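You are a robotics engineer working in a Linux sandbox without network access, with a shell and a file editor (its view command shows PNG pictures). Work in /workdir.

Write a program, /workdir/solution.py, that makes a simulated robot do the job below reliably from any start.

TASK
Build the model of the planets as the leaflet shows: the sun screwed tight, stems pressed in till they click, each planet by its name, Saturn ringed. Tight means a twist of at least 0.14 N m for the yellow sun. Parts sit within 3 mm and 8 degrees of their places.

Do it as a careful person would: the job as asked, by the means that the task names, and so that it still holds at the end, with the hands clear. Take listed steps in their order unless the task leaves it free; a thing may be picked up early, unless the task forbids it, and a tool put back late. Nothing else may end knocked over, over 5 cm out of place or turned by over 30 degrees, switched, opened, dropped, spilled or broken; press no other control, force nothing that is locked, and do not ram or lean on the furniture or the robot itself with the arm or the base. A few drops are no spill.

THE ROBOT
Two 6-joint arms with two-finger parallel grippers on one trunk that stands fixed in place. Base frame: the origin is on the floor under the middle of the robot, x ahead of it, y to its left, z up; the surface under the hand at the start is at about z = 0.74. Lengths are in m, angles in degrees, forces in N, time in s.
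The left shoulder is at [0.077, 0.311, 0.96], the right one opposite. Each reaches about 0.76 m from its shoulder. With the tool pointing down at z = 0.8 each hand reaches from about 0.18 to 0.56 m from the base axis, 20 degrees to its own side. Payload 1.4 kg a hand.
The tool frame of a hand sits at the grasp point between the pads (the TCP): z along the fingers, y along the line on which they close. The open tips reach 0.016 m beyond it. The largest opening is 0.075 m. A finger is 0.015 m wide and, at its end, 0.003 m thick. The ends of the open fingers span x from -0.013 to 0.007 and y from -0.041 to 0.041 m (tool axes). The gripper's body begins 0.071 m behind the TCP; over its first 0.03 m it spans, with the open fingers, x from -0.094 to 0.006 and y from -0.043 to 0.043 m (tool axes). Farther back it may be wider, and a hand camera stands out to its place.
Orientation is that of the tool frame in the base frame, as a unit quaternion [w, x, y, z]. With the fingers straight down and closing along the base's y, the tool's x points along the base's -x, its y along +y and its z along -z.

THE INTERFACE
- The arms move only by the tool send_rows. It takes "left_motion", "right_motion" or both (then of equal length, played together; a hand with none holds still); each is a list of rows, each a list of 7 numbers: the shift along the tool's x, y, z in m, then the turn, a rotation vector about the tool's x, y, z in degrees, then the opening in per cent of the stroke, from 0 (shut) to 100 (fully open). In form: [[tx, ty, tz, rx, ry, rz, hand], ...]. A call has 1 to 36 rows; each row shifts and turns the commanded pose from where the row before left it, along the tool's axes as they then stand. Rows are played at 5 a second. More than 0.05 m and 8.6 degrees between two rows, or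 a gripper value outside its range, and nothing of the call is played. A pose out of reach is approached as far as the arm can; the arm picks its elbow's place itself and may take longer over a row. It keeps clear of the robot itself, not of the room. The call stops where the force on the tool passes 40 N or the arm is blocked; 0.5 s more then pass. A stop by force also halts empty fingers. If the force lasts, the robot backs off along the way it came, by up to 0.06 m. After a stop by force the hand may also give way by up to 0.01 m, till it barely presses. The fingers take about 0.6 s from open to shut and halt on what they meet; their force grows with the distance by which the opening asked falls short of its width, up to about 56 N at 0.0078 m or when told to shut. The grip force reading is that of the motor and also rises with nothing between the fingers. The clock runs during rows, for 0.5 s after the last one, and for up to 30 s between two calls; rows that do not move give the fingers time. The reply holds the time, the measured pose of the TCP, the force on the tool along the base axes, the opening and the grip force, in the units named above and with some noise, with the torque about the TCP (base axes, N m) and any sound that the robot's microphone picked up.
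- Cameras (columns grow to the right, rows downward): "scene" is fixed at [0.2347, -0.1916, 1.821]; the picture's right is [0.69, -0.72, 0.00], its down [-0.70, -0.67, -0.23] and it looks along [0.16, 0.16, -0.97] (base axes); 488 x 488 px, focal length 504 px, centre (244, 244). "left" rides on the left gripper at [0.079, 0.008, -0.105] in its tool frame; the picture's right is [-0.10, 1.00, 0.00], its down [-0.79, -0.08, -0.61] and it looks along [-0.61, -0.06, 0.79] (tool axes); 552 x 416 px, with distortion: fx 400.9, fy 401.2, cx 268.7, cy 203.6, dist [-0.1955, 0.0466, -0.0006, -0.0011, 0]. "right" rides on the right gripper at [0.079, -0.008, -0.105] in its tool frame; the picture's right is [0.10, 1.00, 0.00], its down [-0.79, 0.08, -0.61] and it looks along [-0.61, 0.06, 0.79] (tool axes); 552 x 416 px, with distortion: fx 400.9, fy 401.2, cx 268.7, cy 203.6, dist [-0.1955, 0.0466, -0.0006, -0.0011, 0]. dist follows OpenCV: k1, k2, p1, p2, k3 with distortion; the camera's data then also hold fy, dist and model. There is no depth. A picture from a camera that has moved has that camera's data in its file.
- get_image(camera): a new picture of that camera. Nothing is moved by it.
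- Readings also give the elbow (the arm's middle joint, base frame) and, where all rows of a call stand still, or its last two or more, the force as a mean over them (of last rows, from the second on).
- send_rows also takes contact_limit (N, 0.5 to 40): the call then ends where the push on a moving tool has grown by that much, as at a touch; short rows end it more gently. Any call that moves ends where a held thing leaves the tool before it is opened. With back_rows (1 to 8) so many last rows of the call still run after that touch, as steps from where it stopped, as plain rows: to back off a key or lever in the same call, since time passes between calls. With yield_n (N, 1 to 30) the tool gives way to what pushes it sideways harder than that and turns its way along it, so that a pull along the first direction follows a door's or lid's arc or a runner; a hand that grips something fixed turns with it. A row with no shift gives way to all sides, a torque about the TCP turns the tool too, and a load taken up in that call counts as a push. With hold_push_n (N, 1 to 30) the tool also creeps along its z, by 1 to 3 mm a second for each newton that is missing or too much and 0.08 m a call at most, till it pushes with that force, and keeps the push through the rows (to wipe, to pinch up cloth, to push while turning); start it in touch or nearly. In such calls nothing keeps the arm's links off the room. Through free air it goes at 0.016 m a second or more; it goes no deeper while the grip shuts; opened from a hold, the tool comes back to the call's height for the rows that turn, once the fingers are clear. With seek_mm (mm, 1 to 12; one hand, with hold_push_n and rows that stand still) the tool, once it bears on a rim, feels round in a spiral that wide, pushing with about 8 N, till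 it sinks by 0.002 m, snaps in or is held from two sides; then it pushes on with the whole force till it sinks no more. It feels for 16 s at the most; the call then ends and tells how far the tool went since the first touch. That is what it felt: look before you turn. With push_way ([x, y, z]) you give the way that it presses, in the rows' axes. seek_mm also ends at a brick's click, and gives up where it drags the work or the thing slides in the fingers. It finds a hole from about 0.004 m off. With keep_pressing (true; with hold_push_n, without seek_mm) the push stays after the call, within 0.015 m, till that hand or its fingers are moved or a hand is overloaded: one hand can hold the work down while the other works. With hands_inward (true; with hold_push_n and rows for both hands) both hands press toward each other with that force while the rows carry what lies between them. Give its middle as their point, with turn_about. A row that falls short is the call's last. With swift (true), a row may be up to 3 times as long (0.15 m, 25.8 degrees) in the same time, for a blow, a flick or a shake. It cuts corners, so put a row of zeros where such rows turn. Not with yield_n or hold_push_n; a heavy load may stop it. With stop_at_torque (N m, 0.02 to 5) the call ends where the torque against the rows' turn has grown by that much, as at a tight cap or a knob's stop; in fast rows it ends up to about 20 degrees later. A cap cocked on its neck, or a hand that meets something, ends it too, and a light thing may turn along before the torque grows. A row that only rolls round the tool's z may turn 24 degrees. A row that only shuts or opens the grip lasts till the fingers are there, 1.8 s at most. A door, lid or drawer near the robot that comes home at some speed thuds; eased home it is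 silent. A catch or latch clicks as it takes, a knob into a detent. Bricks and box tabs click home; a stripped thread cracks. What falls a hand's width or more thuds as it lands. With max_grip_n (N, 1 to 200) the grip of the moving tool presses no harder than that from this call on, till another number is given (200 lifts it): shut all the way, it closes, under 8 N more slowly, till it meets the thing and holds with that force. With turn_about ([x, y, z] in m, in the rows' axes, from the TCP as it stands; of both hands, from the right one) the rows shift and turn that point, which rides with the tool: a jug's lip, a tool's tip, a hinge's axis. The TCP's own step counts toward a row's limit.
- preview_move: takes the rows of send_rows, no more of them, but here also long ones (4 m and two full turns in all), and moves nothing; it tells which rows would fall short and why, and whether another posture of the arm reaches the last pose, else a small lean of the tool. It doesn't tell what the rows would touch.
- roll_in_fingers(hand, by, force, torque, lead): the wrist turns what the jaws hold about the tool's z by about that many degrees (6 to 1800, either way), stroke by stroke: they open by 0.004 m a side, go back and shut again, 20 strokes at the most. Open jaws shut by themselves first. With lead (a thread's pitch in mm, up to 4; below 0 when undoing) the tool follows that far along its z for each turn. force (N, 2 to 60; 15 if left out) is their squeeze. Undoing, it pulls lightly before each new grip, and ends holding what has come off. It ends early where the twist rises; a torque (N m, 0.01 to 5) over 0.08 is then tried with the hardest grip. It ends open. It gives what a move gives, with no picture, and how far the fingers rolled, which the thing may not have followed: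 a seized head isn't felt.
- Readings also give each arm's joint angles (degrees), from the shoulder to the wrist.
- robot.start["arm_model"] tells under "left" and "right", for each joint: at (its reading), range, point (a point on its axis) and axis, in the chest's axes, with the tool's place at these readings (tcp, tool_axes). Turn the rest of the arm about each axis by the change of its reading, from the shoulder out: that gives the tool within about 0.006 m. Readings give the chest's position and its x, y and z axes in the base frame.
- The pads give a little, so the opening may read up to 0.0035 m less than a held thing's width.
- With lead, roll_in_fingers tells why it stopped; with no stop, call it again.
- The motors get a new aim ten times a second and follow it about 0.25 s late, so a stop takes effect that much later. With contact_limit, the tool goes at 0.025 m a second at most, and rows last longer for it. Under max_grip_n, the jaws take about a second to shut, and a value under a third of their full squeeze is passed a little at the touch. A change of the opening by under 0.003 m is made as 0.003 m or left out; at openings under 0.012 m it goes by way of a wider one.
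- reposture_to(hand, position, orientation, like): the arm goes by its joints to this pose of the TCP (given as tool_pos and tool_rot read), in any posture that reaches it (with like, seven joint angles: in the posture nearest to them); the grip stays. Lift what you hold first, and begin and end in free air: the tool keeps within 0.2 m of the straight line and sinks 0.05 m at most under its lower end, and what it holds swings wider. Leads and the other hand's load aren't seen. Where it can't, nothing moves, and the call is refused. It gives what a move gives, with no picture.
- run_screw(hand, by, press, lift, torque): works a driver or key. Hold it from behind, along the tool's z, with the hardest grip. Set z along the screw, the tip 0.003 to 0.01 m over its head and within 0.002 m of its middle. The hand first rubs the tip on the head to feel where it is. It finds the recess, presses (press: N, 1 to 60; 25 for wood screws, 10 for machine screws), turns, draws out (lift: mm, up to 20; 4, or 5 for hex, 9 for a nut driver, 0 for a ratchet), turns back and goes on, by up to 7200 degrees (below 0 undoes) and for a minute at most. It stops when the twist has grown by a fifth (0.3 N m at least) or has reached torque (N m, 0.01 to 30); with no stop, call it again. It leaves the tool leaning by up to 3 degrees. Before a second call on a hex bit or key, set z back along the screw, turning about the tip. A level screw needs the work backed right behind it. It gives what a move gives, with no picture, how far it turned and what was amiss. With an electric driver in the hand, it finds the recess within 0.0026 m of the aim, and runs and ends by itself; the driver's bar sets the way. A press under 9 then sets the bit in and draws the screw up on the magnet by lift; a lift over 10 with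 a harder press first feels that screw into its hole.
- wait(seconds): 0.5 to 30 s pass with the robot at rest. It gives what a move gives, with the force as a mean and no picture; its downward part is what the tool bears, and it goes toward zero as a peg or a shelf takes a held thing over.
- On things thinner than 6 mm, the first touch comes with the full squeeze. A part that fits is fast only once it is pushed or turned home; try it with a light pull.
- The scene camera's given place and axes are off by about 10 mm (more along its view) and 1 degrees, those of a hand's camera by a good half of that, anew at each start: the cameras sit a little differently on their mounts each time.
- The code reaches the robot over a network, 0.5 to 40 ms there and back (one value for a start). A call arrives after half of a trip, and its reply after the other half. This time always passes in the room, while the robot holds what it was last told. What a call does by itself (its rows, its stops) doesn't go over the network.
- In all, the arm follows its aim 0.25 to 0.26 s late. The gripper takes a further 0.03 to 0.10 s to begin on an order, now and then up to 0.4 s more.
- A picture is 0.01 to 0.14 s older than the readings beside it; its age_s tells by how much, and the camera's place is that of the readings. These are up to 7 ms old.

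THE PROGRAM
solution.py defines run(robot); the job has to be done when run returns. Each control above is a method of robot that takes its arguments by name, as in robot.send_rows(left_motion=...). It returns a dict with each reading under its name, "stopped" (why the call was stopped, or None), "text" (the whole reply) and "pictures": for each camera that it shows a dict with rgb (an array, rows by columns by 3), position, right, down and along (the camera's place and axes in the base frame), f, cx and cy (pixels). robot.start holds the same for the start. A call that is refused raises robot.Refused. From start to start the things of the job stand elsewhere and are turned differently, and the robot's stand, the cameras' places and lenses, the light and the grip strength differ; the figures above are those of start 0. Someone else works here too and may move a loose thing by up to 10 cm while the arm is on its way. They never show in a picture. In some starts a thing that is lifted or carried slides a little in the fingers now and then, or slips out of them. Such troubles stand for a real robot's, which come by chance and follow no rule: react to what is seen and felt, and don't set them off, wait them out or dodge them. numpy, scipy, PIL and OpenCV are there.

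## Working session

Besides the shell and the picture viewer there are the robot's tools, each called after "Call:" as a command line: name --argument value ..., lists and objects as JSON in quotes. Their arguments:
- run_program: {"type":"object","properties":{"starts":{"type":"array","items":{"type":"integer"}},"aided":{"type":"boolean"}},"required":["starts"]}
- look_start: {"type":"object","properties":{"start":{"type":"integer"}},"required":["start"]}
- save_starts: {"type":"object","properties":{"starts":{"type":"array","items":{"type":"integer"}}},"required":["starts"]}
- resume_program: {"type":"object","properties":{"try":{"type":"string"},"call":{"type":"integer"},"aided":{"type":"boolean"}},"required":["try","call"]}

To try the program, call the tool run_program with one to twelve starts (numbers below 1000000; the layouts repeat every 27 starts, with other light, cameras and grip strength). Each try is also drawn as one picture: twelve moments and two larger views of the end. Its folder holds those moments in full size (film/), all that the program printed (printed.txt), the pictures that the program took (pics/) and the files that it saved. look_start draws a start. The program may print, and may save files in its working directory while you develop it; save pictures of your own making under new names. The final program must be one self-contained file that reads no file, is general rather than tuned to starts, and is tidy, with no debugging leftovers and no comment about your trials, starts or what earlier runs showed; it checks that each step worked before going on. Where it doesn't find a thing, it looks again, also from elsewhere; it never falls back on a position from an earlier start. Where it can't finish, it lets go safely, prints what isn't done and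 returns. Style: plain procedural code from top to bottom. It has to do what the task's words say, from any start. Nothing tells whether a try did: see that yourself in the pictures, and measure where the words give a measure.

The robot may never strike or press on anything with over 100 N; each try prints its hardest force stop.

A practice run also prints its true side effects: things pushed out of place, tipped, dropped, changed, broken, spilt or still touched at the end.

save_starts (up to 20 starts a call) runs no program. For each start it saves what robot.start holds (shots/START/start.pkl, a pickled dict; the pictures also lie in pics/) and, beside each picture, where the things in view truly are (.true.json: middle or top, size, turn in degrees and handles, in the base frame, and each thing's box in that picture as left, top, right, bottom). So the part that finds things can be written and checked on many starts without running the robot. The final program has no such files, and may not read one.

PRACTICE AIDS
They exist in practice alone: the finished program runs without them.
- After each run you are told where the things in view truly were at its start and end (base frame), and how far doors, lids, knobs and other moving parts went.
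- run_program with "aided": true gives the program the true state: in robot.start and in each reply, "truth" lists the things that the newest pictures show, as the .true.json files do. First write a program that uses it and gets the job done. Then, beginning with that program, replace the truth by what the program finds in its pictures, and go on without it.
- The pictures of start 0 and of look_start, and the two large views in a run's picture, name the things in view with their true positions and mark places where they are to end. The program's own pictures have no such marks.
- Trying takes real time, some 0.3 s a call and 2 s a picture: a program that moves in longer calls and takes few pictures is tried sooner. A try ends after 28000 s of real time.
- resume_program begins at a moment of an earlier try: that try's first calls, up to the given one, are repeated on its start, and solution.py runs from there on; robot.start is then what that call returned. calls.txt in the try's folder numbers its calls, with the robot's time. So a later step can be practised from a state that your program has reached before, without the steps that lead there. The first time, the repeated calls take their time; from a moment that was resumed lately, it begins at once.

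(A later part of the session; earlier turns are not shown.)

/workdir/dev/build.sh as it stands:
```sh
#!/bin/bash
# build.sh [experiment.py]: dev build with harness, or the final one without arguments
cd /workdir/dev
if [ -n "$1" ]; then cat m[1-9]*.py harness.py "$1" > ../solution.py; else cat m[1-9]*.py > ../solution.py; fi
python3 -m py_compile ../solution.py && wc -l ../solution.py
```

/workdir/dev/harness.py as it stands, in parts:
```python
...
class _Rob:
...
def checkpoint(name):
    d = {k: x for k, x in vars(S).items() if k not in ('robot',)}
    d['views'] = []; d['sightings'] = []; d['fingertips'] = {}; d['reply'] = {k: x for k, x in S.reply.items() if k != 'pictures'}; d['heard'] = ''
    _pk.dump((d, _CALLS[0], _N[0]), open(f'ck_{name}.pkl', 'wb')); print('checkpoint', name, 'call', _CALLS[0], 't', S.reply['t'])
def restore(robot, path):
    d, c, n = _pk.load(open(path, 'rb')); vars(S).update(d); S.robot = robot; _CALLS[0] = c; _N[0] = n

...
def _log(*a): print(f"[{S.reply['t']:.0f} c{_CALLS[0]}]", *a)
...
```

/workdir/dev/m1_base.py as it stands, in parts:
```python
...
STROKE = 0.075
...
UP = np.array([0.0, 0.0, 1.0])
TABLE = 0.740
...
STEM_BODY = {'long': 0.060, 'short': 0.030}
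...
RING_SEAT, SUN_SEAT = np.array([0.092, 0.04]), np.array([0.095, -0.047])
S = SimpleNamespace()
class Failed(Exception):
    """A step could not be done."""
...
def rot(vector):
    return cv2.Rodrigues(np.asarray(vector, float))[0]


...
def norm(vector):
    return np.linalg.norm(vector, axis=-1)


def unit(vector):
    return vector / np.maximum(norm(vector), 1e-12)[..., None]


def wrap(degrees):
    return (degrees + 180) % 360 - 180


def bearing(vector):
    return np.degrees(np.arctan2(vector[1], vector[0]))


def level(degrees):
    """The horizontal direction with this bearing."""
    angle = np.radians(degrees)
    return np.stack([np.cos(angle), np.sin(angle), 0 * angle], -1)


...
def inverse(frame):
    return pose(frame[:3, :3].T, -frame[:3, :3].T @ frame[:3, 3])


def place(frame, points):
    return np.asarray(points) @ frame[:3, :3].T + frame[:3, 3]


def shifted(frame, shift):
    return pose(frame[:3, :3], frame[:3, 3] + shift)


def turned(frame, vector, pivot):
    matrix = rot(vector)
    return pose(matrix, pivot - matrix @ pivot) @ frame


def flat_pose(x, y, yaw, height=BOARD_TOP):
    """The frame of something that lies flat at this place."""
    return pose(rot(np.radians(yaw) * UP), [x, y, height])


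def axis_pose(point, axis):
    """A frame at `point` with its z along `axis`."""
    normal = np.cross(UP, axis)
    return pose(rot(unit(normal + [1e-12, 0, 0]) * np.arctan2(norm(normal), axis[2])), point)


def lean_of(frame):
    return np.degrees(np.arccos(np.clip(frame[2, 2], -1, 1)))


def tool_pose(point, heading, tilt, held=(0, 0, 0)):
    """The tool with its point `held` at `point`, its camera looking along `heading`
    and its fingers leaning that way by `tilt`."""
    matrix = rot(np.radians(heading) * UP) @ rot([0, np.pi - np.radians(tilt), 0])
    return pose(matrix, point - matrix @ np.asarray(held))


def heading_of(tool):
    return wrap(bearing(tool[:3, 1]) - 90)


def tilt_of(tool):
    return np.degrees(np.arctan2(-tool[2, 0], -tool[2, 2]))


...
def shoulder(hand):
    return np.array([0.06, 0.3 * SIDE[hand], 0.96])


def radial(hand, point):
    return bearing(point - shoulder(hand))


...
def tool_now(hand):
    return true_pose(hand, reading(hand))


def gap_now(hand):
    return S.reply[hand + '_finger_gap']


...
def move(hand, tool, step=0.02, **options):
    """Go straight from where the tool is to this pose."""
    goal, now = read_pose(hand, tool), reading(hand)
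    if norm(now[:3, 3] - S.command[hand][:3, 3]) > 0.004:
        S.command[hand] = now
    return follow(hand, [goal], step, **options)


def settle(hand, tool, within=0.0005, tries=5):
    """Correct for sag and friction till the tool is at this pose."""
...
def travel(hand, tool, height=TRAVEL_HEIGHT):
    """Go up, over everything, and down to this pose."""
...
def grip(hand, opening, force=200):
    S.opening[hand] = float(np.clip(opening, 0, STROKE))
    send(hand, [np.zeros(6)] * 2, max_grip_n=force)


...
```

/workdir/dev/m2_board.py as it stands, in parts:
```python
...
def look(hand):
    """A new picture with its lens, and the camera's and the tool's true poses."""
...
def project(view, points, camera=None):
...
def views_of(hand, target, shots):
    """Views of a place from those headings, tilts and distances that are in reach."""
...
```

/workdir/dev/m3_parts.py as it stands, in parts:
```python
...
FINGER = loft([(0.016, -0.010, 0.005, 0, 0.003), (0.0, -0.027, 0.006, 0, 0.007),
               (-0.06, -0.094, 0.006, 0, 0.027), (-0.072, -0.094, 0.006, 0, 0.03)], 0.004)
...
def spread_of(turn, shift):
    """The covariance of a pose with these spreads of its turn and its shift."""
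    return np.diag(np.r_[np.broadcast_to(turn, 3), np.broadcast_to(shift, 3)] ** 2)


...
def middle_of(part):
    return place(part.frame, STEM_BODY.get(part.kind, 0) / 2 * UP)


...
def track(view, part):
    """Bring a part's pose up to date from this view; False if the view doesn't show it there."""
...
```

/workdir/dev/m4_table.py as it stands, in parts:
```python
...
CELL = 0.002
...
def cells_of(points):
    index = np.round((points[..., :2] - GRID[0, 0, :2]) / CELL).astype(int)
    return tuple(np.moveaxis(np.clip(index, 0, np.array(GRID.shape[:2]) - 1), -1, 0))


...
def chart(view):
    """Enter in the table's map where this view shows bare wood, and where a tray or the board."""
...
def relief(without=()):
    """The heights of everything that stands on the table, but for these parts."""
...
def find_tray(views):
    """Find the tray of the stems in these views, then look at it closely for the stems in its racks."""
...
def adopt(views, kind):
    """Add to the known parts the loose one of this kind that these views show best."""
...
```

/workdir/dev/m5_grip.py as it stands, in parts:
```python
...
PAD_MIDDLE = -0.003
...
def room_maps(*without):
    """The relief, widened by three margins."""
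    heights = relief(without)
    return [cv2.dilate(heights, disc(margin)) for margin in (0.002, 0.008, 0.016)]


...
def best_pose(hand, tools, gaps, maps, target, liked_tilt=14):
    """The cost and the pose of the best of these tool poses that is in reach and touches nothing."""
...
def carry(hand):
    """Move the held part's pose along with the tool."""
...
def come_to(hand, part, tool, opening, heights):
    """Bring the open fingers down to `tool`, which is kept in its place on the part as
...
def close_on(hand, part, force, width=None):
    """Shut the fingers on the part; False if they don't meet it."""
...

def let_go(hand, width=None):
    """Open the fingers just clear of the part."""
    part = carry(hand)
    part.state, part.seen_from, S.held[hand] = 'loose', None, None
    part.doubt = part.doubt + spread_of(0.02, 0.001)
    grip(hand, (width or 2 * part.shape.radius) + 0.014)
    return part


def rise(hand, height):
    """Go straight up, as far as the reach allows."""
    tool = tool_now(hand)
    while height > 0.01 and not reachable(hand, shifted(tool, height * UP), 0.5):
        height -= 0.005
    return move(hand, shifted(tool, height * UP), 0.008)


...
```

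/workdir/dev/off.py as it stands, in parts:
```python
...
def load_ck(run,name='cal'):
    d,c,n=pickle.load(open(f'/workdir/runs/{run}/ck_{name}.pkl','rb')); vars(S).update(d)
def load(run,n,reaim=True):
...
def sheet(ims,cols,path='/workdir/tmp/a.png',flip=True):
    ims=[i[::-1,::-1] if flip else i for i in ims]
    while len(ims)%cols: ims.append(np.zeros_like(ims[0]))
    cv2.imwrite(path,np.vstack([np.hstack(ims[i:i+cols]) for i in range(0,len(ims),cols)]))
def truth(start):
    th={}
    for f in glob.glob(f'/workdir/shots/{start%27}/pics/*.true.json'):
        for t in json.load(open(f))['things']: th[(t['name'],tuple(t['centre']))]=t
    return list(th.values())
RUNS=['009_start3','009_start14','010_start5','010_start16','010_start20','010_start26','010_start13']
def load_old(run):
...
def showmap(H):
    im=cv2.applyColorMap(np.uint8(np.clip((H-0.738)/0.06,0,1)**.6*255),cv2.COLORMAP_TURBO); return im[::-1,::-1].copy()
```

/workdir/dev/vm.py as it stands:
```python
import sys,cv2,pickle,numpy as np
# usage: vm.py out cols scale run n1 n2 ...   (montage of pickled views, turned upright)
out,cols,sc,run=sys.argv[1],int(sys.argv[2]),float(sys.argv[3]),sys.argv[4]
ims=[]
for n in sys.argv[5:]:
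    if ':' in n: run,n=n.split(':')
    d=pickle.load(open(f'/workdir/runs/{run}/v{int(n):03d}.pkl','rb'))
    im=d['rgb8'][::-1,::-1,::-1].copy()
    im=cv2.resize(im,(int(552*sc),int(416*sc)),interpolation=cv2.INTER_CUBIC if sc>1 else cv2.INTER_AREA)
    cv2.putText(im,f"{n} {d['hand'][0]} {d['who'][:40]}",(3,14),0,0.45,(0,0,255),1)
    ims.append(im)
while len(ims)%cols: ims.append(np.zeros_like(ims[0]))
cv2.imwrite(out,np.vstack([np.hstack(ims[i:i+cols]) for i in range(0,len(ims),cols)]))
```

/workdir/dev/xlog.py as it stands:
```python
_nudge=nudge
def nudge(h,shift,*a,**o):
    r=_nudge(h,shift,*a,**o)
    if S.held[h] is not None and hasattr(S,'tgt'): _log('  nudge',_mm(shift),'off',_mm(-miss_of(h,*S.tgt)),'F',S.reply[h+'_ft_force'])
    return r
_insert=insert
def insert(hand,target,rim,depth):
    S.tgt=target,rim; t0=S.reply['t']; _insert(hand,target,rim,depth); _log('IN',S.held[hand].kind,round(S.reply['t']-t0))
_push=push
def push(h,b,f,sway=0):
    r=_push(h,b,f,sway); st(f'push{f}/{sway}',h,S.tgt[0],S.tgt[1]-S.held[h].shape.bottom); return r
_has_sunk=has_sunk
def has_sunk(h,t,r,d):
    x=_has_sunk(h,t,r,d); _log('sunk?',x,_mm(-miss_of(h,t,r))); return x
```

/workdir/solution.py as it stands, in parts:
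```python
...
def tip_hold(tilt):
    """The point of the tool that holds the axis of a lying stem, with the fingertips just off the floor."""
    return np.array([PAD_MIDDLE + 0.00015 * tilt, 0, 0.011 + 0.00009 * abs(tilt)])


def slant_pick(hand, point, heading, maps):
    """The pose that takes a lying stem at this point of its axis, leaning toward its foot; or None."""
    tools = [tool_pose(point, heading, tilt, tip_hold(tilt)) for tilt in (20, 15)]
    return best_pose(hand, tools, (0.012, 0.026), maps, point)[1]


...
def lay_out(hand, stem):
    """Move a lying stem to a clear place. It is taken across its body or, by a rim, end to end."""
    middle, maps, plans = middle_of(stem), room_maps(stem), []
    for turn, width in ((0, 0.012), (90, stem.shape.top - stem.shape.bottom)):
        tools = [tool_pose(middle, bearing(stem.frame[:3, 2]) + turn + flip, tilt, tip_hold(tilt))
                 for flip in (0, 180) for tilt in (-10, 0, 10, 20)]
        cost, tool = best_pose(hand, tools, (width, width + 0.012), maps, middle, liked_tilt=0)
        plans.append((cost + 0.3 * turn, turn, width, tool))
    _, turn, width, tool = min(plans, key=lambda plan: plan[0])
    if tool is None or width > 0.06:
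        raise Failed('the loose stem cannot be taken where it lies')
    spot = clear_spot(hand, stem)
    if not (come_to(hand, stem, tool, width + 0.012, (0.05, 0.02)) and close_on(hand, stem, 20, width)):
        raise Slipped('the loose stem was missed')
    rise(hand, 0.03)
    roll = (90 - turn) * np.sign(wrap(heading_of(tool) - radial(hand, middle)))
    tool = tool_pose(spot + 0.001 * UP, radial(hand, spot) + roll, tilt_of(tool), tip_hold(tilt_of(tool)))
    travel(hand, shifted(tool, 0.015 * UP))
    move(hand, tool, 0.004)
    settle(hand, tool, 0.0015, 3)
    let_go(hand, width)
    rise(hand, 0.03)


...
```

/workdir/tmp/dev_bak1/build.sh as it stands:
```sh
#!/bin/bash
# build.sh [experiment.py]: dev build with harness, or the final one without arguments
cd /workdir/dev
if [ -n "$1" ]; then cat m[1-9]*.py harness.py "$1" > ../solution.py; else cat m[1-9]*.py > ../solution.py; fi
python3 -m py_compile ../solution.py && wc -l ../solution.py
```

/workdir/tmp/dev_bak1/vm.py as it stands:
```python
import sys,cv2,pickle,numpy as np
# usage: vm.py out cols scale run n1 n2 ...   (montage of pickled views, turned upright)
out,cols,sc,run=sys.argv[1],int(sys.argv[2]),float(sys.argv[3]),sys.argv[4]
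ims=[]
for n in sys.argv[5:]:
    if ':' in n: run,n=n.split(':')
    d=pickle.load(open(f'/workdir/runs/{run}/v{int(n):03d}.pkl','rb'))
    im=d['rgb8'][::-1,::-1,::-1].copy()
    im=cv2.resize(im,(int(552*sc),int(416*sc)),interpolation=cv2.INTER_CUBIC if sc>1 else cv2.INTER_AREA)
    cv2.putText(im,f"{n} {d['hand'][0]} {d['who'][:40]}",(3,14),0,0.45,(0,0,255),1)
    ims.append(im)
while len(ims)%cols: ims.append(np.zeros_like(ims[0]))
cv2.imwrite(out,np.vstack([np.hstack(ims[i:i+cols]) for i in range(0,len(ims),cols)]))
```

```bash
cd /workdir && cat > /tmp/lay.py <<'E'
exec(open('/workdir/dev/off.py').read())
for s in range(27):
    th=truth(s)
    b=[t for t in th if t['name']=='planet board'][0]
    ly=[t for t in th if 'stem' in t['name'] and t['tilt']>30]
    lg=sorted([t for t in th if 'long' in t['name'] and t['tilt']<30],key=lambda t:t['centre'][0])
    ring=[t for t in th if 'ring' in t['name']]
    pl=[t for t in th if t['name'].endswith(' planet')]
    out=f"{s:2d} board {b['centre'][:2]} {b['yaw']}"
    if ring and lg:
        yaw=lg[0]['yaw']+90; c=np.array(ring[0]['centre']); T=flat_pose(*(c-rot(np.radians(yaw)*UP)@np.r_[RING_SEAT,0])[:2],yaw,0)
        out+=f" tray {T[:2,3].round(3)} {yaw}"
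        for t in ly: out+=f" | {t['name'][:5]} {t['centre']} in tray {(place(inverse(T),t['centre'])[:2]*1e3).round()} yaw {wrap(t['yaw']-yaw)} tilt {t['tilt']}"
    else: out+=str([(t['centre'],t['yaw'],t['tilt']) for t in ly])
    print(out, '| maxpl', max(round(float(norm((np.array(t['centre'])-shoulder('right'))[:2])),3) for t in pl))
E
python3 /tmp/lay.py
```

```text
 0 board [0.437, 0.004] -168.0 tray [0.542 0.321] -2.0 | short [0.358, 0.221, 0.746] in tray [-180. -107.] yaw 59.0 tilt 90 | maxpl 0.598
 1 board [0.465, -0.035] 137.0 tray [0.543 0.247] 1.0 | short [0.347, 0.221, 0.746] in tray [-196.  -23.] yaw -129.0 tilt 90 | maxpl 0.587
 2 board [0.457, 0.165] -19.0 tray [0.54 0.42] 0.0 | short [0.346, 0.383, 0.746] in tray [-194.  -37.] yaw 96.0 tilt 90 | maxpl 0.602
 3 board [0.515, 0.083] -84.0 tray [0.54 0.37] 0.0 | short [0.391, 0.317, 0.749] in tray [-149.  -53.] yaw 156.0 tilt 103 | maxpl 0.602
 4 board [0.51, 0.087] -94.0 tray [0.54 0.37] 0.0 | short [0.329, 0.355, 0.746] in tray [-211.  -15.] yaw -180.0 tilt 90 | maxpl 0.588
 5 board [0.518, 0.134] -116.0 tray [0.54 0.42] 0.0 | short [0.435, 0.346, 0.751] in tray [-105.  -74.] yaw 94.0 tilt 90 | maxpl 0.612
 6 board [0.516, 0.033] -64.0 tray [0.54 0.32] 0.0 | maxpl 0.604
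 7 board [0.493, 0.069] -89.0 tray [0.54 0.37] 0.0 | short [0.283, 0.321, 0.746] in tray [-257.  -49.] yaw -36.0 tilt 90 | maxpl 0.599
 8 board [0.462, 0.083] -21.0 tray [0.54 0.37] 0.0 | short [0.408, 0.268, 0.746] in tray [-132. -102.] yaw -65.0 tilt 90 | maxpl 0.599
 9 board [0.485, 0.111] -150.0 tray [0.54 0.37] 0.0 | short [0.239, 0.317, 0.746] in tray [-301.  -53.] yaw -136.0 tilt 90 | maxpl 0.594
10 board [0.443, 0.191] 21.0 tray [0.542 0.459] 1.0 | short [0.288, 0.414, 0.746] in tray [-254.  -41.] yaw 172.0 tilt 90 | maxpl 0.622
11 board [0.48, 0.01] -159.0 tray [0.54 0.27] 0.0 | short [0.356, 0.245, 0.746] in tray [-184.  -25.] yaw 169.0 tilt 90 | maxpl 0.587
12 board [0.439, 0.068] 163.0 tray [0.54 0.37] 0.0 | short [0.24, 0.297, 0.746] in tray [-300.  -73.] yaw 119.0 tilt 90 | maxpl 0.589
13 board [0.441, -0.134] 26.0 tray [0.541 0.185] 2.0 | maxpl 0.604
14 board [0.481, 0.121] -10.0 tray [0.54 0.47] 0.0 | short [0.417, 0.374, 0.746] in tray [-123.  -96.] yaw -5.0 tilt 90 | maxpl 0.61
15 board [0.451, 0.116] -165.0 tray [0.54 0.47] 0.0 | short [0.358, 0.415, 0.746] in tray [-182.  -55.] yaw -155.0 tilt 90 | maxpl 0.612
16 board [0.48, 0.123] 165.0 tray [0.54 0.37] 0.0 | short [0.438, 0.371, 0.751] in tray [-102.    1.] yaw 120.0 tilt 90 | maxpl 0.599
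17 board [0.468, 0.049] -161.0 tray [0.54 0.37] 0.0 | short [0.314, 0.292, 0.746] in tray [-226.  -78.] yaw 72.0 tilt 90 | maxpl 0.599
18 board [0.535, 0.032] -90.0 tray [0.54 0.32] 0.0 | short [0.273, 0.283, 0.746] in tray [-267.  -37.] yaw 141.0 tilt 90 | maxpl 0.583
19 board [0.492, 0.139] -173.0 tray [0.54 0.37] 0.0 | short [0.291, 0.3, 0.746] in tray [-249.  -70.] yaw -12.0 tilt 90 | maxpl 0.595
20 board [0.453, 0.096] -1.0 tray [0.543 0.361] -1.0 | short [0.397, 0.361, 0.746] in tray [-146.   -2.] yaw -78.0 tilt 90 | maxpl 0.582
21 board [0.458, 0.071] 159.0 tray [0.54 0.32] 0.0 | short [0.361, 0.284, 0.746] in tray [-179.  -36.] yaw 149.0 tilt 90 | maxpl 0.582
22 board [0.486, 0.172] 92.0 tray [0.54 0.47] 0.0 | short [0.345, 0.451, 0.746] in tray [-195.  -19.] yaw 87.0 tilt 90 | maxpl 0.629
23 board [0.472, 0.03] -176.0 tray [0.542 0.358] 1.0 | short [0.27, 0.26, 0.746] in tray [-273.  -94.] yaw -131.0 tilt 90 | maxpl 0.592
24 board [0.501, 0.068] -94.0 tray [0.542 0.383] 2.0 | short [0.32, 0.294, 0.746] in tray [-225.  -81.] yaw 91.0 tilt 90 | maxpl 0.593
25 board [0.49, 0.123] -176.0 tray [0.54 0.37] 0.0 | short [0.316, 0.293, 0.746] in tray [-224.  -77.] yaw 170.0 tilt 90 | maxpl 0.594
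26 board [0.446, 0.193] 151.0 tray [0.54 0.47] 0.0 | short [0.403, 0.375, 0.746] in tray [-137.  -95.] yaw 124.0 tilt 90 | maxpl 0.617
```

```bash
cd /workdir/dev && cat > m6_lying.py <<'E'
# --------------------------------------------------------------- a lying stem

def tip_hold(tilt):
    """The point of the tool that holds the axis of a lying stem, with the fingertips just off the floor."""
    return np.array([PAD_MIDDLE + 0.00012 * tilt, 0, 0.0108 + 0.00007 * abs(tilt)])


def slant_pick(hand, point, heading, maps):
    """The pose that takes a lying stem at this point of its axis, leaning toward its foot; or None."""
    tools = [tool_pose(point, heading, tilt, tip_hold(tilt)) for tilt in (30, 25, 20, 15)]
    return best_pose(hand, tools, (0.012, 0.026), maps, point, liked_tilt=30)[1]


def clear_spot(hand, near):
    """A place on the bare table where a stem, laid across the arm's way, can be taken from both ends."""
    maps = room_maps()
    free = ndimage.distance_transform_edt(maps[0] < TABLE + 0.002) * CELL
    spots = [shoulder(hand) * [1, 1, 0] + reach * level(angle) + (TABLE + 0.006) * UP
             for reach in np.arange(0.22, 0.43, 0.02) for angle in range(-70, 71, 5)]
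    spots.sort(key=lambda spot: 0.1 * norm(spot - near) - min(free[cells_of(spot)], 0.08))
    for spot in spots:
        if free[cells_of(spot)] > 0.04 and all(
                slant_pick(hand, spot, radial(hand, spot) + side, maps) is not None for side in (-90, 90)):
            return spot
    raise Failed('there is no clear place on the table')


def put_down(hand, roll=0):
    """Set what the hand holds gently on a clear place of the table."""
    part, tool = carry(hand), tool_now(hand)
    middle, spot = middle_of(part), clear_spot(hand, tool[:3, 3])
    lowest = min(place(part.frame, part.shape.skin)[:, 2].min(), place(tool, FINGER)[:, 2].min())
    tool = turned(tool, np.radians(radial(hand, spot) + roll - heading_of(tool)) * UP, middle)
    tool = shifted(tool, np.r_[(spot - middle)[:2], TABLE + 0.0005 - lowest])
    travel(hand, shifted(tool, 0.015 * UP))
    move(hand, tool, 0.004)
    settle(hand, tool, 0.0015, 3)
    let_go(hand)
    rise(hand, 0.03)


def lying_grip(hand, stem):
    """The pose and the width with which to take a stem where it lies: across its body or, by a rim, end to end."""
    middle, maps, plans = middle_of(stem), room_maps(stem), []
    ways = [(0, 0.012, shift) for shift in (0, -0.006, 0.006, -0.012, 0.012)]
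    ways += [(90, stem.shape.top - stem.shape.bottom, shift) for shift in (0, -0.003, 0.003, -0.005)]
    for turn, width, shift in ways:
        headings = bearing(stem.frame[:3, 2]) + turn + np.array([0, 180])
        tools = [tool_pose(middle + shift * level(heading), heading, tilt, tip_hold(tilt))
                 for heading in headings for tilt in (-10, 0, 10, 20) if width < STROKE - 0.012]
        cost, tool = best_pose(hand, tools, (width, width + 0.012), maps, middle, liked_tilt=0)
        plans.append((cost + 0.25 * turn + 800 * abs(shift), tool, width))
    return min(plans, key=lambda plan: plan[0])[1:]


def lay_out(hand, stem):
    """Move a lying stem to a clear place, across the arm's way."""
    tool, width = lying_grip(hand, stem)
    if tool is None:
        raise Failed('the loose stem cannot be taken where it lies')
    if not (come_to(hand, stem, tool, width + 0.012, (0.05, 0.02)) and close_on(hand, stem, 20, width)):
        raise Failed('the loose stem was missed')
    rise(hand, 0.03)
    roll = wrap(heading_of(tool) - radial(hand, tool[:3, 3]))
    put_down(hand, 0 if width > 0.012 else np.copysign(90, roll))


E
python3 - <<'E'
import re
s=open('/workdir/dev/m5_grip.py').read()
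s=s.replace('''def let_go(hand, width=None):
    """Open the fingers just clear of the part."""''','''def let_go(hand):
    """Open the fingers just clear of the part."""''').replace("grip(hand, (width or 2 * part.shape.radius) + 0.014)","grip(hand, gap_now(hand) + 0.015)")
open('/workdir/dev/m5_grip.py','w').write(s)
E
cat > /tmp/t6.py <<'E'
exec(open('/workdir/dev/off.py').read())
for run in RUNS[:-1]:
    t0=time.time(); vs=load_old(run); L=vs[9:15]; R=vs[-6:]
    for v in vs[1:]: chart(v)
    survey_views=lambda hand,places: [L[2],L[4],L[5]]
    find_tray(L)
    stem=adopt(L,'short'); adopt(L,'ring')
    S.board=flat_pose(0.33,0.0,-90)
    m=middle_of(stem); tool,width=lying_grip('left',stem)
    print(run,'in tray',(place(inverse(S.tray),m)*1e3).round(),round(wrap(bearing(stem.frame[:3,2])-bearing(S.tray[:3,0]))),round(lean_of(stem.frame)),width, tool is not None and (round(heading_of(tool)),round(tilt_of(tool)),(place(inverse(tool),m)*1e3).round()),flush=True)
E
python3 /tmp/t6.py
```

```text
009_start3 in tray [-151.  -52.   -8.] 132 99 0.012 (-49, 0, array([-15.,   0.,  11.]))
009_start14 in tray [-123.  -94.  -15.] 175 95 0.012 False
010_start5 in tray [-108.  -74.   -4.] 5 87 0.012 False
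010_start16 in tray [-107.    2.    1.] 158 95 0.048 (71, 20, array([-5.,  0., 14.]))
010_start20 in tray [-148.   -2.   -9.] 102 90 0.012 False
010_start26 in tray [-140.  -95.  -13.] -59 90 0.012 False
```

```bash
cd /workdir/dev && python3 - <<'E'
s=open('m6_lying.py').read()
a=s.index('def lying_grip'); b=s.index('def lay_out')
s=s[:a]+'''def lying_grip(hand, stem):
    """The pose and the width with which to take a stem where it lies: across its body or, by a rim, end to end."""
    middle, roomy, plans = middle_of(stem), room_maps(stem), []
    ways = [(0, 0.012, shift) for shift in (0, -0.006, 0.006, -0.012, 0.012)]
    ways += [(90, stem.shape.top - stem.shape.bottom, shift) for shift in (0, 0.003, 0.005, -0.005, -0.008)]
    for (turn, width, shift), maps in product(ways, (roomy, [relief([stem])] + roomy[1:])):
        headings = bearing(stem.frame[:3, 2]) + turn + np.array([0, 180])
        tools = [tool_pose(middle + shift * level(heading), heading, tilt, tip_hold(tilt))
                 for heading in headings for tilt in (-10, 0, 10) if width < STROKE - 0.012]
        cost, tool = best_pose(hand, tools, (width, width + 0.012), maps, middle, liked_tilt=0)
        plans.append((cost + 0.25 * turn + 800 * abs(shift) * (1 if maps is roomy else -1)
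                      + 100 * (maps is not roomy), tool, width))
    return min(plans, key=lambda plan: plan[0])[1:]


'''+s[b:]
open('m6_lying.py','w').write(s)
E
python3 /tmp/t6.py
```

```text
009_start3 in tray [-151.  -52.   -8.] 132 99 0.012 (-49, 0, array([-15.,   0.,  11.]))
009_start14 in tray [-123.  -94.  -15.] 175 95 0.012 False
010_start5 in tray [-108.  -74.   -4.] 5 87 0.012 False
010_start16 in tray [-107.    2.    1.] 158 95 0.012 False
010_start20 in tray [-148.   -2.   -9.] 102 90 0.012 False
010_start26 in tray [-140.  -95.  -13.] -59 90 0.012 False
```

```bash
cd /workdir/dev && cat > /tmp/t6a.py <<'E'
exec(open('/workdir/dev/off.py').read())
out={}
for run in RUNS[:-1]:
    t0=time.time(); vs=load_old(run); L=vs[9:15]; R=vs[-6:]
    for v in vs[1:]: chart(v)
    survey_views=lambda hand,places: [L[2],L[4],L[5]]
    find_tray(L)
    stem=adopt(L,'short'); adopt(L,'ring')
    S.board=flat_pose(0.33,0.0,-90)
    pickle.dump({k:v for k,v in vars(S).items() if k not in('robot',)},open(f'/workdir/tmp/ly_{run}.pkl','wb'))
E
python3 /tmp/t6a.py; cat > /tmp/t6.py <<'E'
exec(open('/workdir/dev/off.py').read())
ims=[]
for run in RUNS[:-1]:
    vars(S).update(pickle.load(open(f'/workdir/tmp/ly_{run}.pkl','rb')))
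    stem=[p for p in S.parts if p.kind=='short' and p.state=='loose'][0]
    m=middle_of(stem); tool,width=lying_grip('left',stem)
    print(run,'in tray',(place(inverse(S.tray),m)*1e3).round(),round(wrap(bearing(stem.frame[:3,2])-bearing(S.tray[:3,0]))),round(lean_of(stem.frame)),width, tool is not None and (round(heading_of(tool)),round(tilt_of(tool)),(place(inverse(tool),m)*1e3).round()),flush=True)
    H=relief(); i,j=cells_of(m); ims.append(cv2.resize(showmap(H[i-40:i+40,j-40:j+40]),None,fx=4,fy=4,interpolation=0))
sheet(ims,3,flip=False)
E
python3 /tmp/t6.py
```

```text
009_start3 in tray [-151.  -52.   -8.] 132 99 0.012 (-49, 0, array([-15.,   0.,  11.]))
009_start14 in tray [-123.  -94.  -15.] 175 95 0.012 False
010_start5 in tray [-108.  -74.   -4.] 5 87 0.012 False
010_start16 in tray [-107.    2.    1.] 158 95 0.012 False
010_start20 in tray [-148.   -2.   -9.] 102 90 0.012 False
010_start26 in tray [-140.  -95.  -13.] -59 90 0.012 False
```

View /workdir/tmp/a.png

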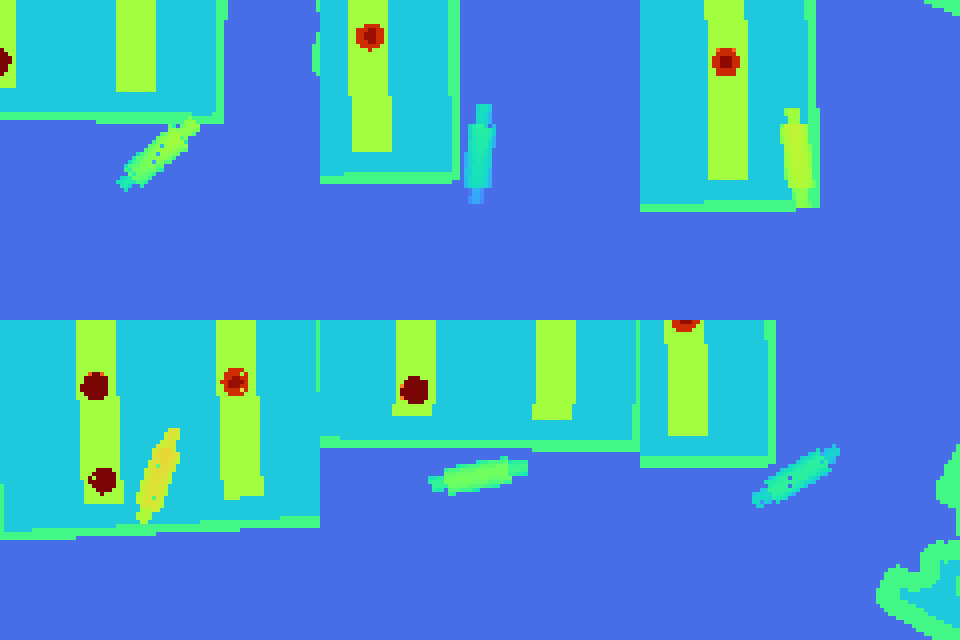

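```bash
cd /workdir/dev && cat > /tmp/t6.py <<'E'
exec(open('/workdir/dev/off.py').read())
tr={'009_start3':(-149,-53,.749),'009_start14':(-123,-96,.746),'010_start5':(-105,-74,.751),'010_start16':(-102,1,.751),'010_start20':(-146,-2,.746),'010_start26':(-137,-95,.746)}
for run in RUNS[:-1]:
    vars(S).update(pickle.load(open(f'/workdir/tmp/ly_{run}.pkl','rb')))
    S.parts=[p for p in S.parts if p.kind!='long']
    stem=[p for p in S.parts if p.kind=='short' and p.state=='loose'][0]
    x,y,z=tr[run]; m=place(S.tray,[x/1e3,y/1e3,0]); m[2]=z
    ax=stem.frame[:3,2] if '3'==run[-1] else unit(stem.frame[:3,2]*[1,1,0])
    stem.frame=axis_pose(m-0.015*ax,ax)
    t0=time.time(); tool,width=lying_grip('left',stem)
    print(run,'in tray',(place(inverse(S.tray),m)*1e3).round(),round(wrap(bearing(stem.frame[:3,2])-bearing(S.tray[:3,0]))),round(lean_of(stem.frame)),width, tool is not None and (round(heading_of(tool)),round(tilt_of(tool)),(place(inverse(tool),m)*1e3).round()),time.time()-t0,flush=True)
E
python3 /tmp/t6.py
```

```text
009_start3 in tray [-149.  -53.   -8.] 132 99 0.012 (-49, 0, array([-15.,   0.,  11.])) 0.24472355842590332
009_start14 in tray [-123.  -96.  -11.] 175 90 0.048 (86, 10, array([-10.,   0.,  13.])) 0.26358628273010254
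010_start5 in tray [-105.  -74.   -6.] 5 90 0.012 False 0.2540738582611084
010_start16 in tray [-102.    1.   -6.] 158 90 0.012 (-19, 10, array([ 4.,  0., 10.])) 0.2540290355682373
010_start20 in tray [-146.   -2.  -11.] 102 90 0.012 False 0.24923110008239746
010_start26 in tray [-137.  -95.  -11.] -59 90 0.012 (-58, 0, array([ 9.,  0., 11.])) 0.267301082611084
```

```bash
cd /workdir/dev && python3 - <<'E'
s=open('m6_lying.py').read()
a=s.index('def lying_grip'); b=s.index('def lay_out')
s=s[:a]+'''def lying_grips(hand, stem):
    """The poses and widths with which to take a stem where it lies, the best first: across its body,
    or by a rim across a pin, end to end, or with the fingertips over the rim."""
    middle, maps, plans = middle_of(stem), room_maps(stem), []
    half, length = STEM_BODY[stem.kind] / 2, stem.shape.top - stem.shape.bottom
    ways = [(0, 0.012, shift, 0) for shift in (0, -0.006, 0.006, -0.012, 0.012)]
    ways += [(90, length, shift, 0) for shift in (0, 0.003, 0.005, -0.005, -0.008) if length < STROKE - 0.01]
    ways += [(0, 0.0055, shift, 0) for shift in (half + 0.011, -half - 0.015)]
    ways += [(0, 0.012, 0, lift) for lift in (0.003, 0.0055)]
    for rank, (turn, width, shift, lift) in enumerate(ways):
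        headings = bearing(stem.frame[:3, 2]) + turn + np.array([0, 180])
        tools = [tool_pose(middle + shift * level(heading) + lift * UP, heading, tilt, tip_hold(tilt))
                 for heading in headings for tilt in (-10, 0, 10)]
        cost, tool = best_pose(hand, tools, (width, width + 0.01), maps, middle, liked_tilt=0)
        if tool is not None:
            plans.append((cost + 5 * rank, tool, width))
    return [plan[1:] for plan in sorted(plans, key=lambda plan: plan[0])]


'''+s[b:]
open('m6_lying.py','w').write(s)
s=open('/tmp/t6.py').read()
s=s[:s.index('    t0=time.time(); tool')]+'''    print(run,[(width,round(heading_of(tool)),round(tilt_of(tool)),(place(inverse(tool),m)*1e3).round()[::2].tolist()) for tool,width in lying_grips('left',stem)])
'''
open('/tmp/t6.py','w').write(s)
E
python3 /tmp/t6.py
```

```text
009_start3 [(0.012, -49, 0, [-15.0, 11.0]), (0.0055, -49, 0, [-33.0, 11.0])]
009_start14 [(0.048, -94, 0, [2.0, 11.0]), (0.048, -94, 10, [1.0, 11.0]), (0.048, -94, 0, [-3.0, 11.0]), (0.048, 86, 10, [-10.0, 13.0]), (0.048, 86, 0, [-8.0, 11.0]), (0.0055, -4, 0, [-33.0, 11.0])]
010_start5 []
010_start16 [(0.012, -19, 10, [-2.0, 11.0]), (0.012, -19, 10, [4.0, 10.0]), (0.012, -19, 10, [-1.0, 14.0]), (0.012, -19, 10, [-1.0, 17.0])]
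010_start20 [(0.0055, 101, 0, [23.0, 11.0]), (0.0055, -79, 10, [-31.0, 17.0])]
010_start26 [(0.012, -58, 0, [9.0, 11.0]), (0.048, 32, 10, [-2.0, 12.0]), (0.048, 32, 10, [-10.0, 13.0]), (0.048, 32, 0, [-8.0, 11.0]), (0.012, 122, 10, [-14.0, 14.0]), (0.0055, -58, 0, [23.0, 11.0]), (0.0055, 122, 0, [-33.0, 11.0])]
```

```bash
cd /workdir/dev && python3 - <<'E'
s=open('m6_lying.py').read()
s=s.replace("(half + 0.011, -half - 0.015)","(half + 0.011, -half - 0.018)")
s=s.replace("for heading in headings for tilt in (-10, 0, 10)]","for heading in headings for tilt in range(-10, 31, 10) if abs(tilt * shift) < 0.13]")
open('m6_lying.py','w').write(s)
E
python3 /tmp/t6.py
```

```text
009_start3 [(0.012, -49, 0, [-15.0, 11.0]), (0.0055, -49, 0, [-36.0, 11.0]), (0.012, -49, 20, [1.0, 17.0])]
009_start14 [(0.048, -94, 0, [2.0, 11.0]), (0.048, -94, 10, [1.0, 11.0]), (0.048, -94, 0, [-3.0, 11.0]), (0.048, 86, 10, [-10.0, 13.0]), (0.048, 86, 0, [-8.0, 11.0]), (0.0055, -4, 0, [-36.0, 11.0])]
010_start5 [(0.012, 6, 20, [1.0, 17.0])]
010_start16 [(0.012, -19, 10, [-2.0, 11.0]), (0.012, -19, 10, [4.0, 10.0]), (0.012, -19, 10, [-1.0, 14.0]), (0.012, -19, 10, [-1.0, 17.0])]
010_start20 [(0.0055, 101, 0, [23.0, 11.0]), (0.0055, -79, 0, [-36.0, 11.0])]
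010_start26 [(0.012, -58, 0, [9.0, 11.0]), (0.048, 32, 10, [-2.0, 12.0]), (0.048, 32, 10, [-10.0, 13.0]), (0.048, 32, 0, [-8.0, 11.0]), (0.012, 122, 10, [-14.0, 14.0]), (0.0055, -58, 0, [23.0, 11.0]), (0.0055, 122, 0, [-36.0, 11.0])]
```

```bash
cd /workdir/dev && python3 - <<'E'
s=open('m6_lying.py').read()
s=s.replace('''    tool, width = lying_grip(hand, stem)
    if tool is None:
        raise Failed('the loose stem cannot be taken where it lies')
    if not (come_to(hand, stem, tool, width + 0.012, (0.05, 0.02))''','''    grips = lying_grips(hand, stem)
    if not grips:
        raise Failed('the loose stem cannot be taken where it lies')
    tool, width = grips[0]
    if not (come_to(hand, stem, tool, width + 0.01, (0.05, 0.02))''')
open('m6_lying.py','w').write(s)
E
cat > x11.py <<'E'
def run(robot):
    restore(_Rob(robot),'/workdir/runs/023_start3/ck_stemJupiter.pkl')
    hand='left'; stem=[p for p in S.parts if p.kind=='short' and p.state=='loose'][0]
    S.clear_height=0.88
    for v in survey_views(hand,[(0.26,0.3,0),(0.28,0.44,0)]): chart(v)
    _log(stem.frame)
    global rise
    _rise=rise
    def rise(h,x):
        r=_rise(h,x); look(h); return r
    lay_out(hand,stem); checkpoint('laid')
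    m=middle_of(stem); S.opening[hand]=STROKE; S.clear_height=0.77; stem.doubt=spread_of(0.1,0.004)
    for v in views_of(hand,m,[(0,0,0.2),(0,-15,0.16),(0,0,0.15),(0,20,0.15),(30,0,0.15),(-30,0,0.15),(85,0,0.15),(-85,0,0.15)]):
        track(v,stem)
    checkpoint('seen')
E
cat xlib.py xlog.py x11.py > /tmp/x.py; ./build.sh /tmp/x.py
```

```text
1941 ../solution.py
```

Call:
resume_program --try "023_start3" --call 1097

```text
start 3: the program ran to its end; ended at 1289 s after 42 calls; force stops 0; side effects: none; picture: runs/026_start3/film.png
truly, at the start (base frame, m): planet board middle [0.515, 0.083, 0.77], turned -84.0 degrees; grey planet middle [0.513, -0.276, 0.754], turned -89.0 degrees; cream planet middle [0.447, -0.197, 0.757], turned -89.0 degrees; blue planet middle [0.581, -0.274, 0.757], turned -89.0 degrees; red planet middle [0.512, -0.196, 0.755], turned -89.0 degrees; orange planet middle [0.652, -0.193, 0.766], turned -89.0 degrees; planet ring middle [0.632, 0.41, 0.755], turned -90.0 degrees; beige planet middle [0.653, -0.273, 0.762], turned -89.0 degrees; teal planet middle [0.448, -0.277, 0.76], turned -89.0 degrees; purple planet middle [0.58, -0.194, 0.759], turned -89.0 degrees; short silver stem middle [0.391, 0.317, 0.749], turned 156.0 degrees; long gold stem middle [0.435, 0.4, 0.786], turned -90.0 degrees; short silver stem middle [0.48, 0.33, 0.771], turned -90.0 degrees; long gold stem middle [0.48, 0.4, 0.786], turned -90.0 degrees; short silver stem middle [0.525, 0.33, 0.771], turned -90.0 degrees; long gold stem middle [0.525, 0.4, 0.786], turned -90.0 degrees
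truly, at the end (base frame, m): planet board middle [0.399, 0.041, 0.77], turned -47.0 degrees; grey planet middle [0.513, -0.276, 0.754], turned -89.0 degrees; cream planet middle [0.447, -0.197, 0.757], turned -89.0 degrees; blue planet middle [0.581, -0.274, 0.757], turned -89.0 degrees; red planet middle [0.512, -0.196, 0.755], turned -89.0 degrees; orange planet middle [0.652, -0.193, 0.766], turned -89.0 degrees; planet ring middle [0.632, 0.41, 0.755], turned -90.0 degrees; beige planet middle [0.653, -0.273, 0.762], turned -89.0 degrees; teal planet middle [0.448, -0.277, 0.76], turned -89.0 degrees; purple planet middle [0.58, -0.194, 0.759], turned -89.0 degrees; short silver stem middle [0.311, 0.323, 0.746], turned -174.0 degrees; long gold stem middle [0.395, 0.112, 0.79], turned -132.0 degrees; short silver stem middle [0.317, 0.071, 0.775], turned -140.0 degrees; long gold stem middle [0.432, 0.072, 0.79], turned -135.0 degrees; short silver stem middle [0.352, 0.033, 0.775], turned -136.0 degrees; long gold stem middle [0.48, 0.02, 0.79], turned -135.0 degrees
[1231 c1101] [[ 0.4699  0.6054 -0.6424  0.4082]
 [ 0.5611  0.3569  0.7469  0.3006]
 [ 0.6814 -0.7114 -0.172   0.7517]
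 [ 0.      0.      0.      1.    ]]
[1236 c1103] travel l [388.8 323.2 809.9] head-49 tilt0 room43
[1236 c1104] v247 short/loose ok q0.74 s1.00 at[406.3 300.8 754.1] d[ 1.4 -1.2 -2.4] lean102.9 intool[-29.3  0.  54.6]
[1237 c1106] v248 short/loose ok q0.72 s1.00 at[406.2 300.4 754.4] d[-0.2 -0.4 -0.4] lean102.3 intool[-29.2  0.3 27.9]
[1244 c1113] l {'max_grip_n': 20} stop: None F [1.6, 0.9, -0.3] gap 0.0111 tool [386.2 322.4 761.5] tilt-0.1 cmd-read [ 0.5 -0.  3.3] []
[1251 c1118] travel l [317.8 337.6 774.8] head-85 tilt-1 room37
[1253 c1120] l {'max_grip_n': 200} stop: None F [-0.7, -1.0, 0.7] gap 0.026 tool [315.1 338. 759.1] tilt-0.8 cmd-read [ 2.7 -0.3 0.6] []
checkpoint laid call 1122 t 1254.8
[1260 c1124] v251 short/loose ok q0.88 s1.00 at[318.7 306.3 747.3] d[ 0.4 -2.2 6. ] lean92.2 intool[-17.4 -17.  73.4]
[1262 c1126] v252 short/loose ok q0.78 s1.00 at[318.4 305.6 748.4] d[ 0.6 -0.6 -1. ] lean91.1 intool[ 1.2 -18.2 38.5]
[1264 c1128] v253 short/loose ok q0.87 s1.00 at[319.2 305.4 748.5] d[-0.7 -0.3 -0.1] lean90.3 intool[ 6.8 -18.2 28.2]
[1266 c1130] v254 short/loose ok q0.86 s1.00 at[319.3 305.5 747.7] d[0.2 0.1 0.8] lean90.0 intool[ 7.4 -18.  28.7]
[1269 c1132] v255 short/loose ok q0.86 s1.00 at[320.1 306.2 746.9] d[-1.1 0.  0.8] lean90.3 intool[ 15.5 -15.7 30.8]
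[1273 c1134] v256 short/loose ok q0.77 s1.00 at[319.8 304.9 747.5] d[-0.2 -1.3 -0.6] lean90.3 intool[ -5.2 -15.9 26.2]
[1279 c1136] v257 short/loose ok q0.84 s1.00 at[320.4 305.9 748.3] d[-0.9 -0.7 -0.8] lean90.1 intool[19.6 -2.4 25.3]
[1289 c1139] v258 short/loose ok q0.89 s1.00 at[319.2 305.2 747.4] d[-0.4 -1.4 0.9] lean90.7 intool[-12.7 -2.9 26.7]
checkpoint seen call 1139 t 1288.6
```

```bash
cd /workdir && python3 dev/vm.py tmp/a.png 3 1 026_start3 249 251 252 253 254 255 256 257 258
```

```text
(no output)
```

View /workdir/tmp/a.png

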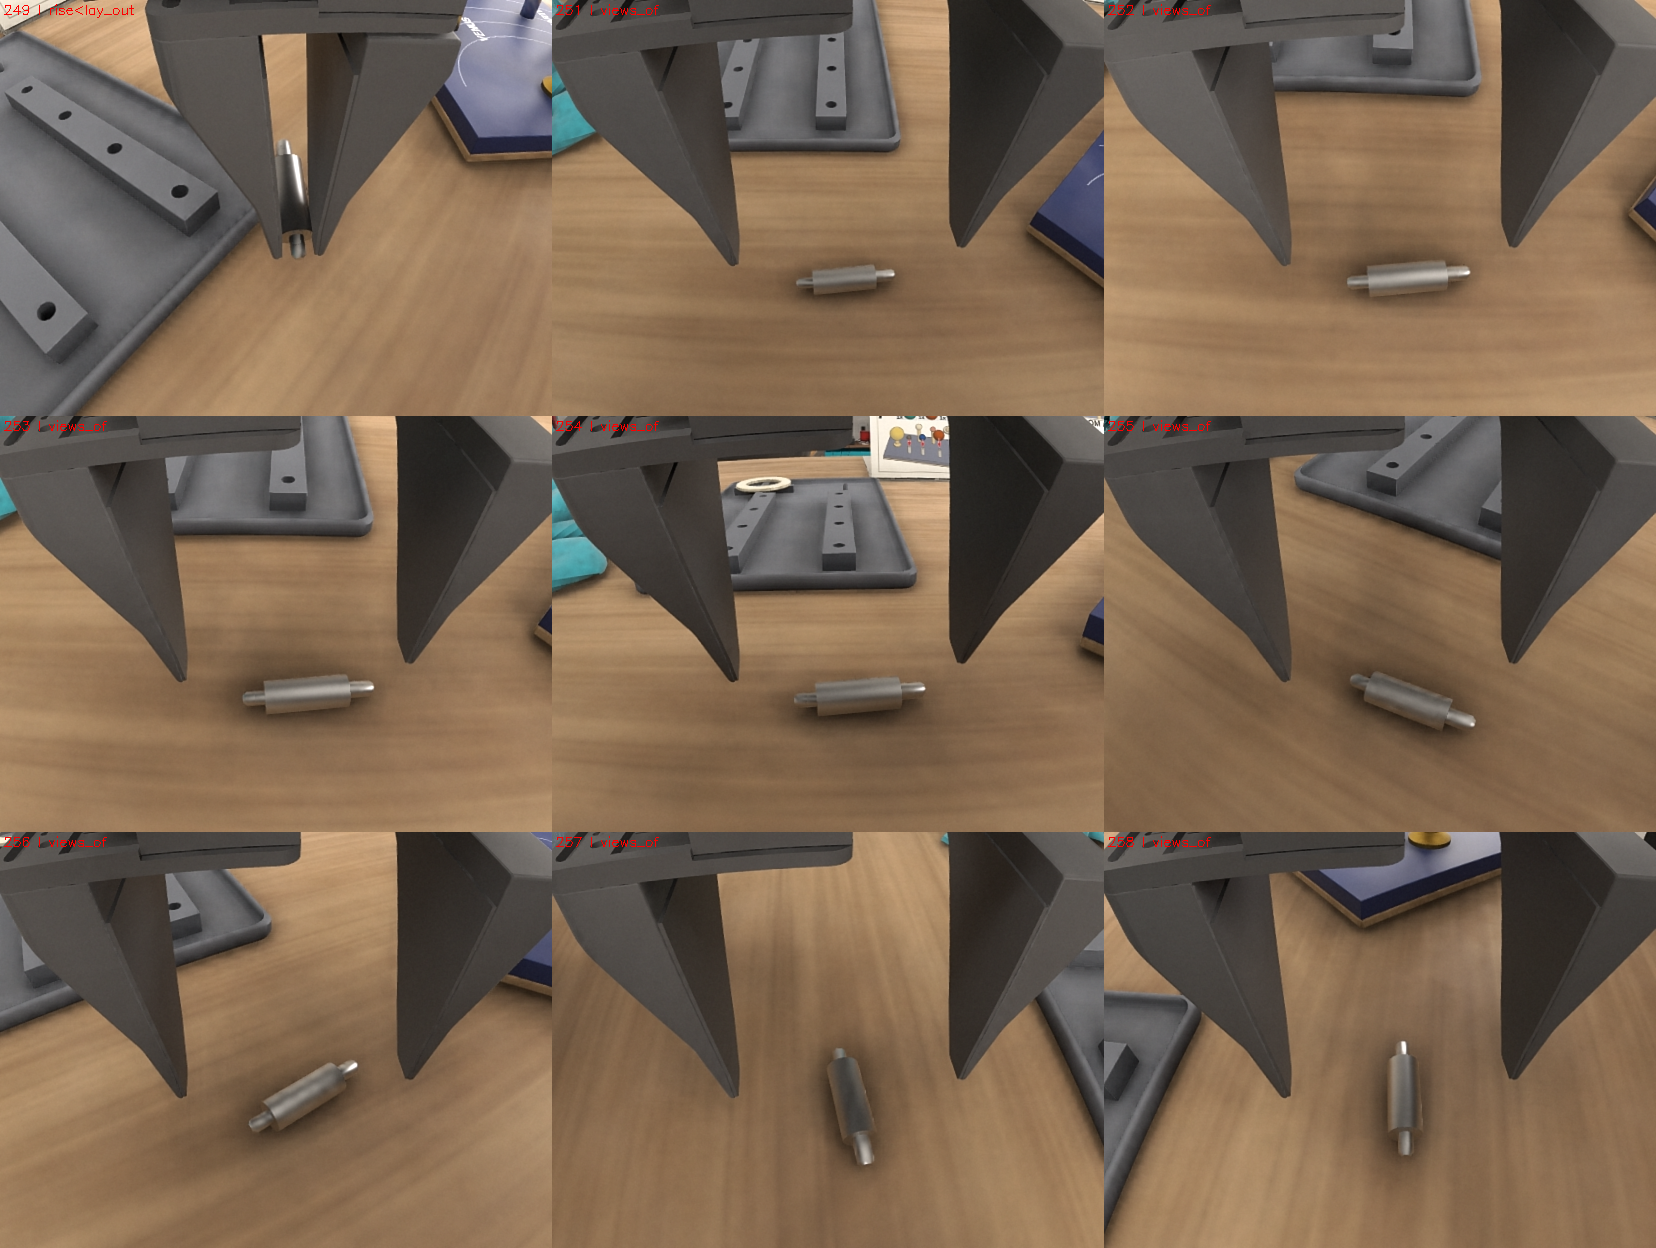

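```bash
cd /workdir && cat > /tmp/t7.py <<'E'
exec(open('/workdir/dev/off.py').read())
run='026_start3'; load_ck(run,'seen')
stem=[p for p in S.parts if p.kind=='short' and p.state=='loose'][0]
ims=[]
for n in (251,252,253,254,255,256,257,258):
    v=load(run,n); stem.doubt=spread_of(0.03,0.002); stem.seen_from=None; track(v,stem)
    m=middle_of(stem); ax=stem.frame[:3,2]; side=unit(np.cross(ax,v.camera[:3,3]-m))
    u,w=np.meshgrid(np.arange(-0.032,0.032,0.0001),np.arange(-0.011,0.011,0.0001))
    px=project(v,m+u[...,None]*ax+w[...,None]*side)
    im=cv2.remap(v.d['rgb8'][...,::-1].copy(),np.float32(px),None,cv2.INTER_CUBIC)
    for t in (-25,-23,-15,15,23,25): cv2.line(im,(320+10*t,0),(320+10*t,20),(0,0,255))
    ims.append(im)
sheet(ims,2,flip=False)
E
python3 /tmp/t7.py
```

```text
(no output)
```

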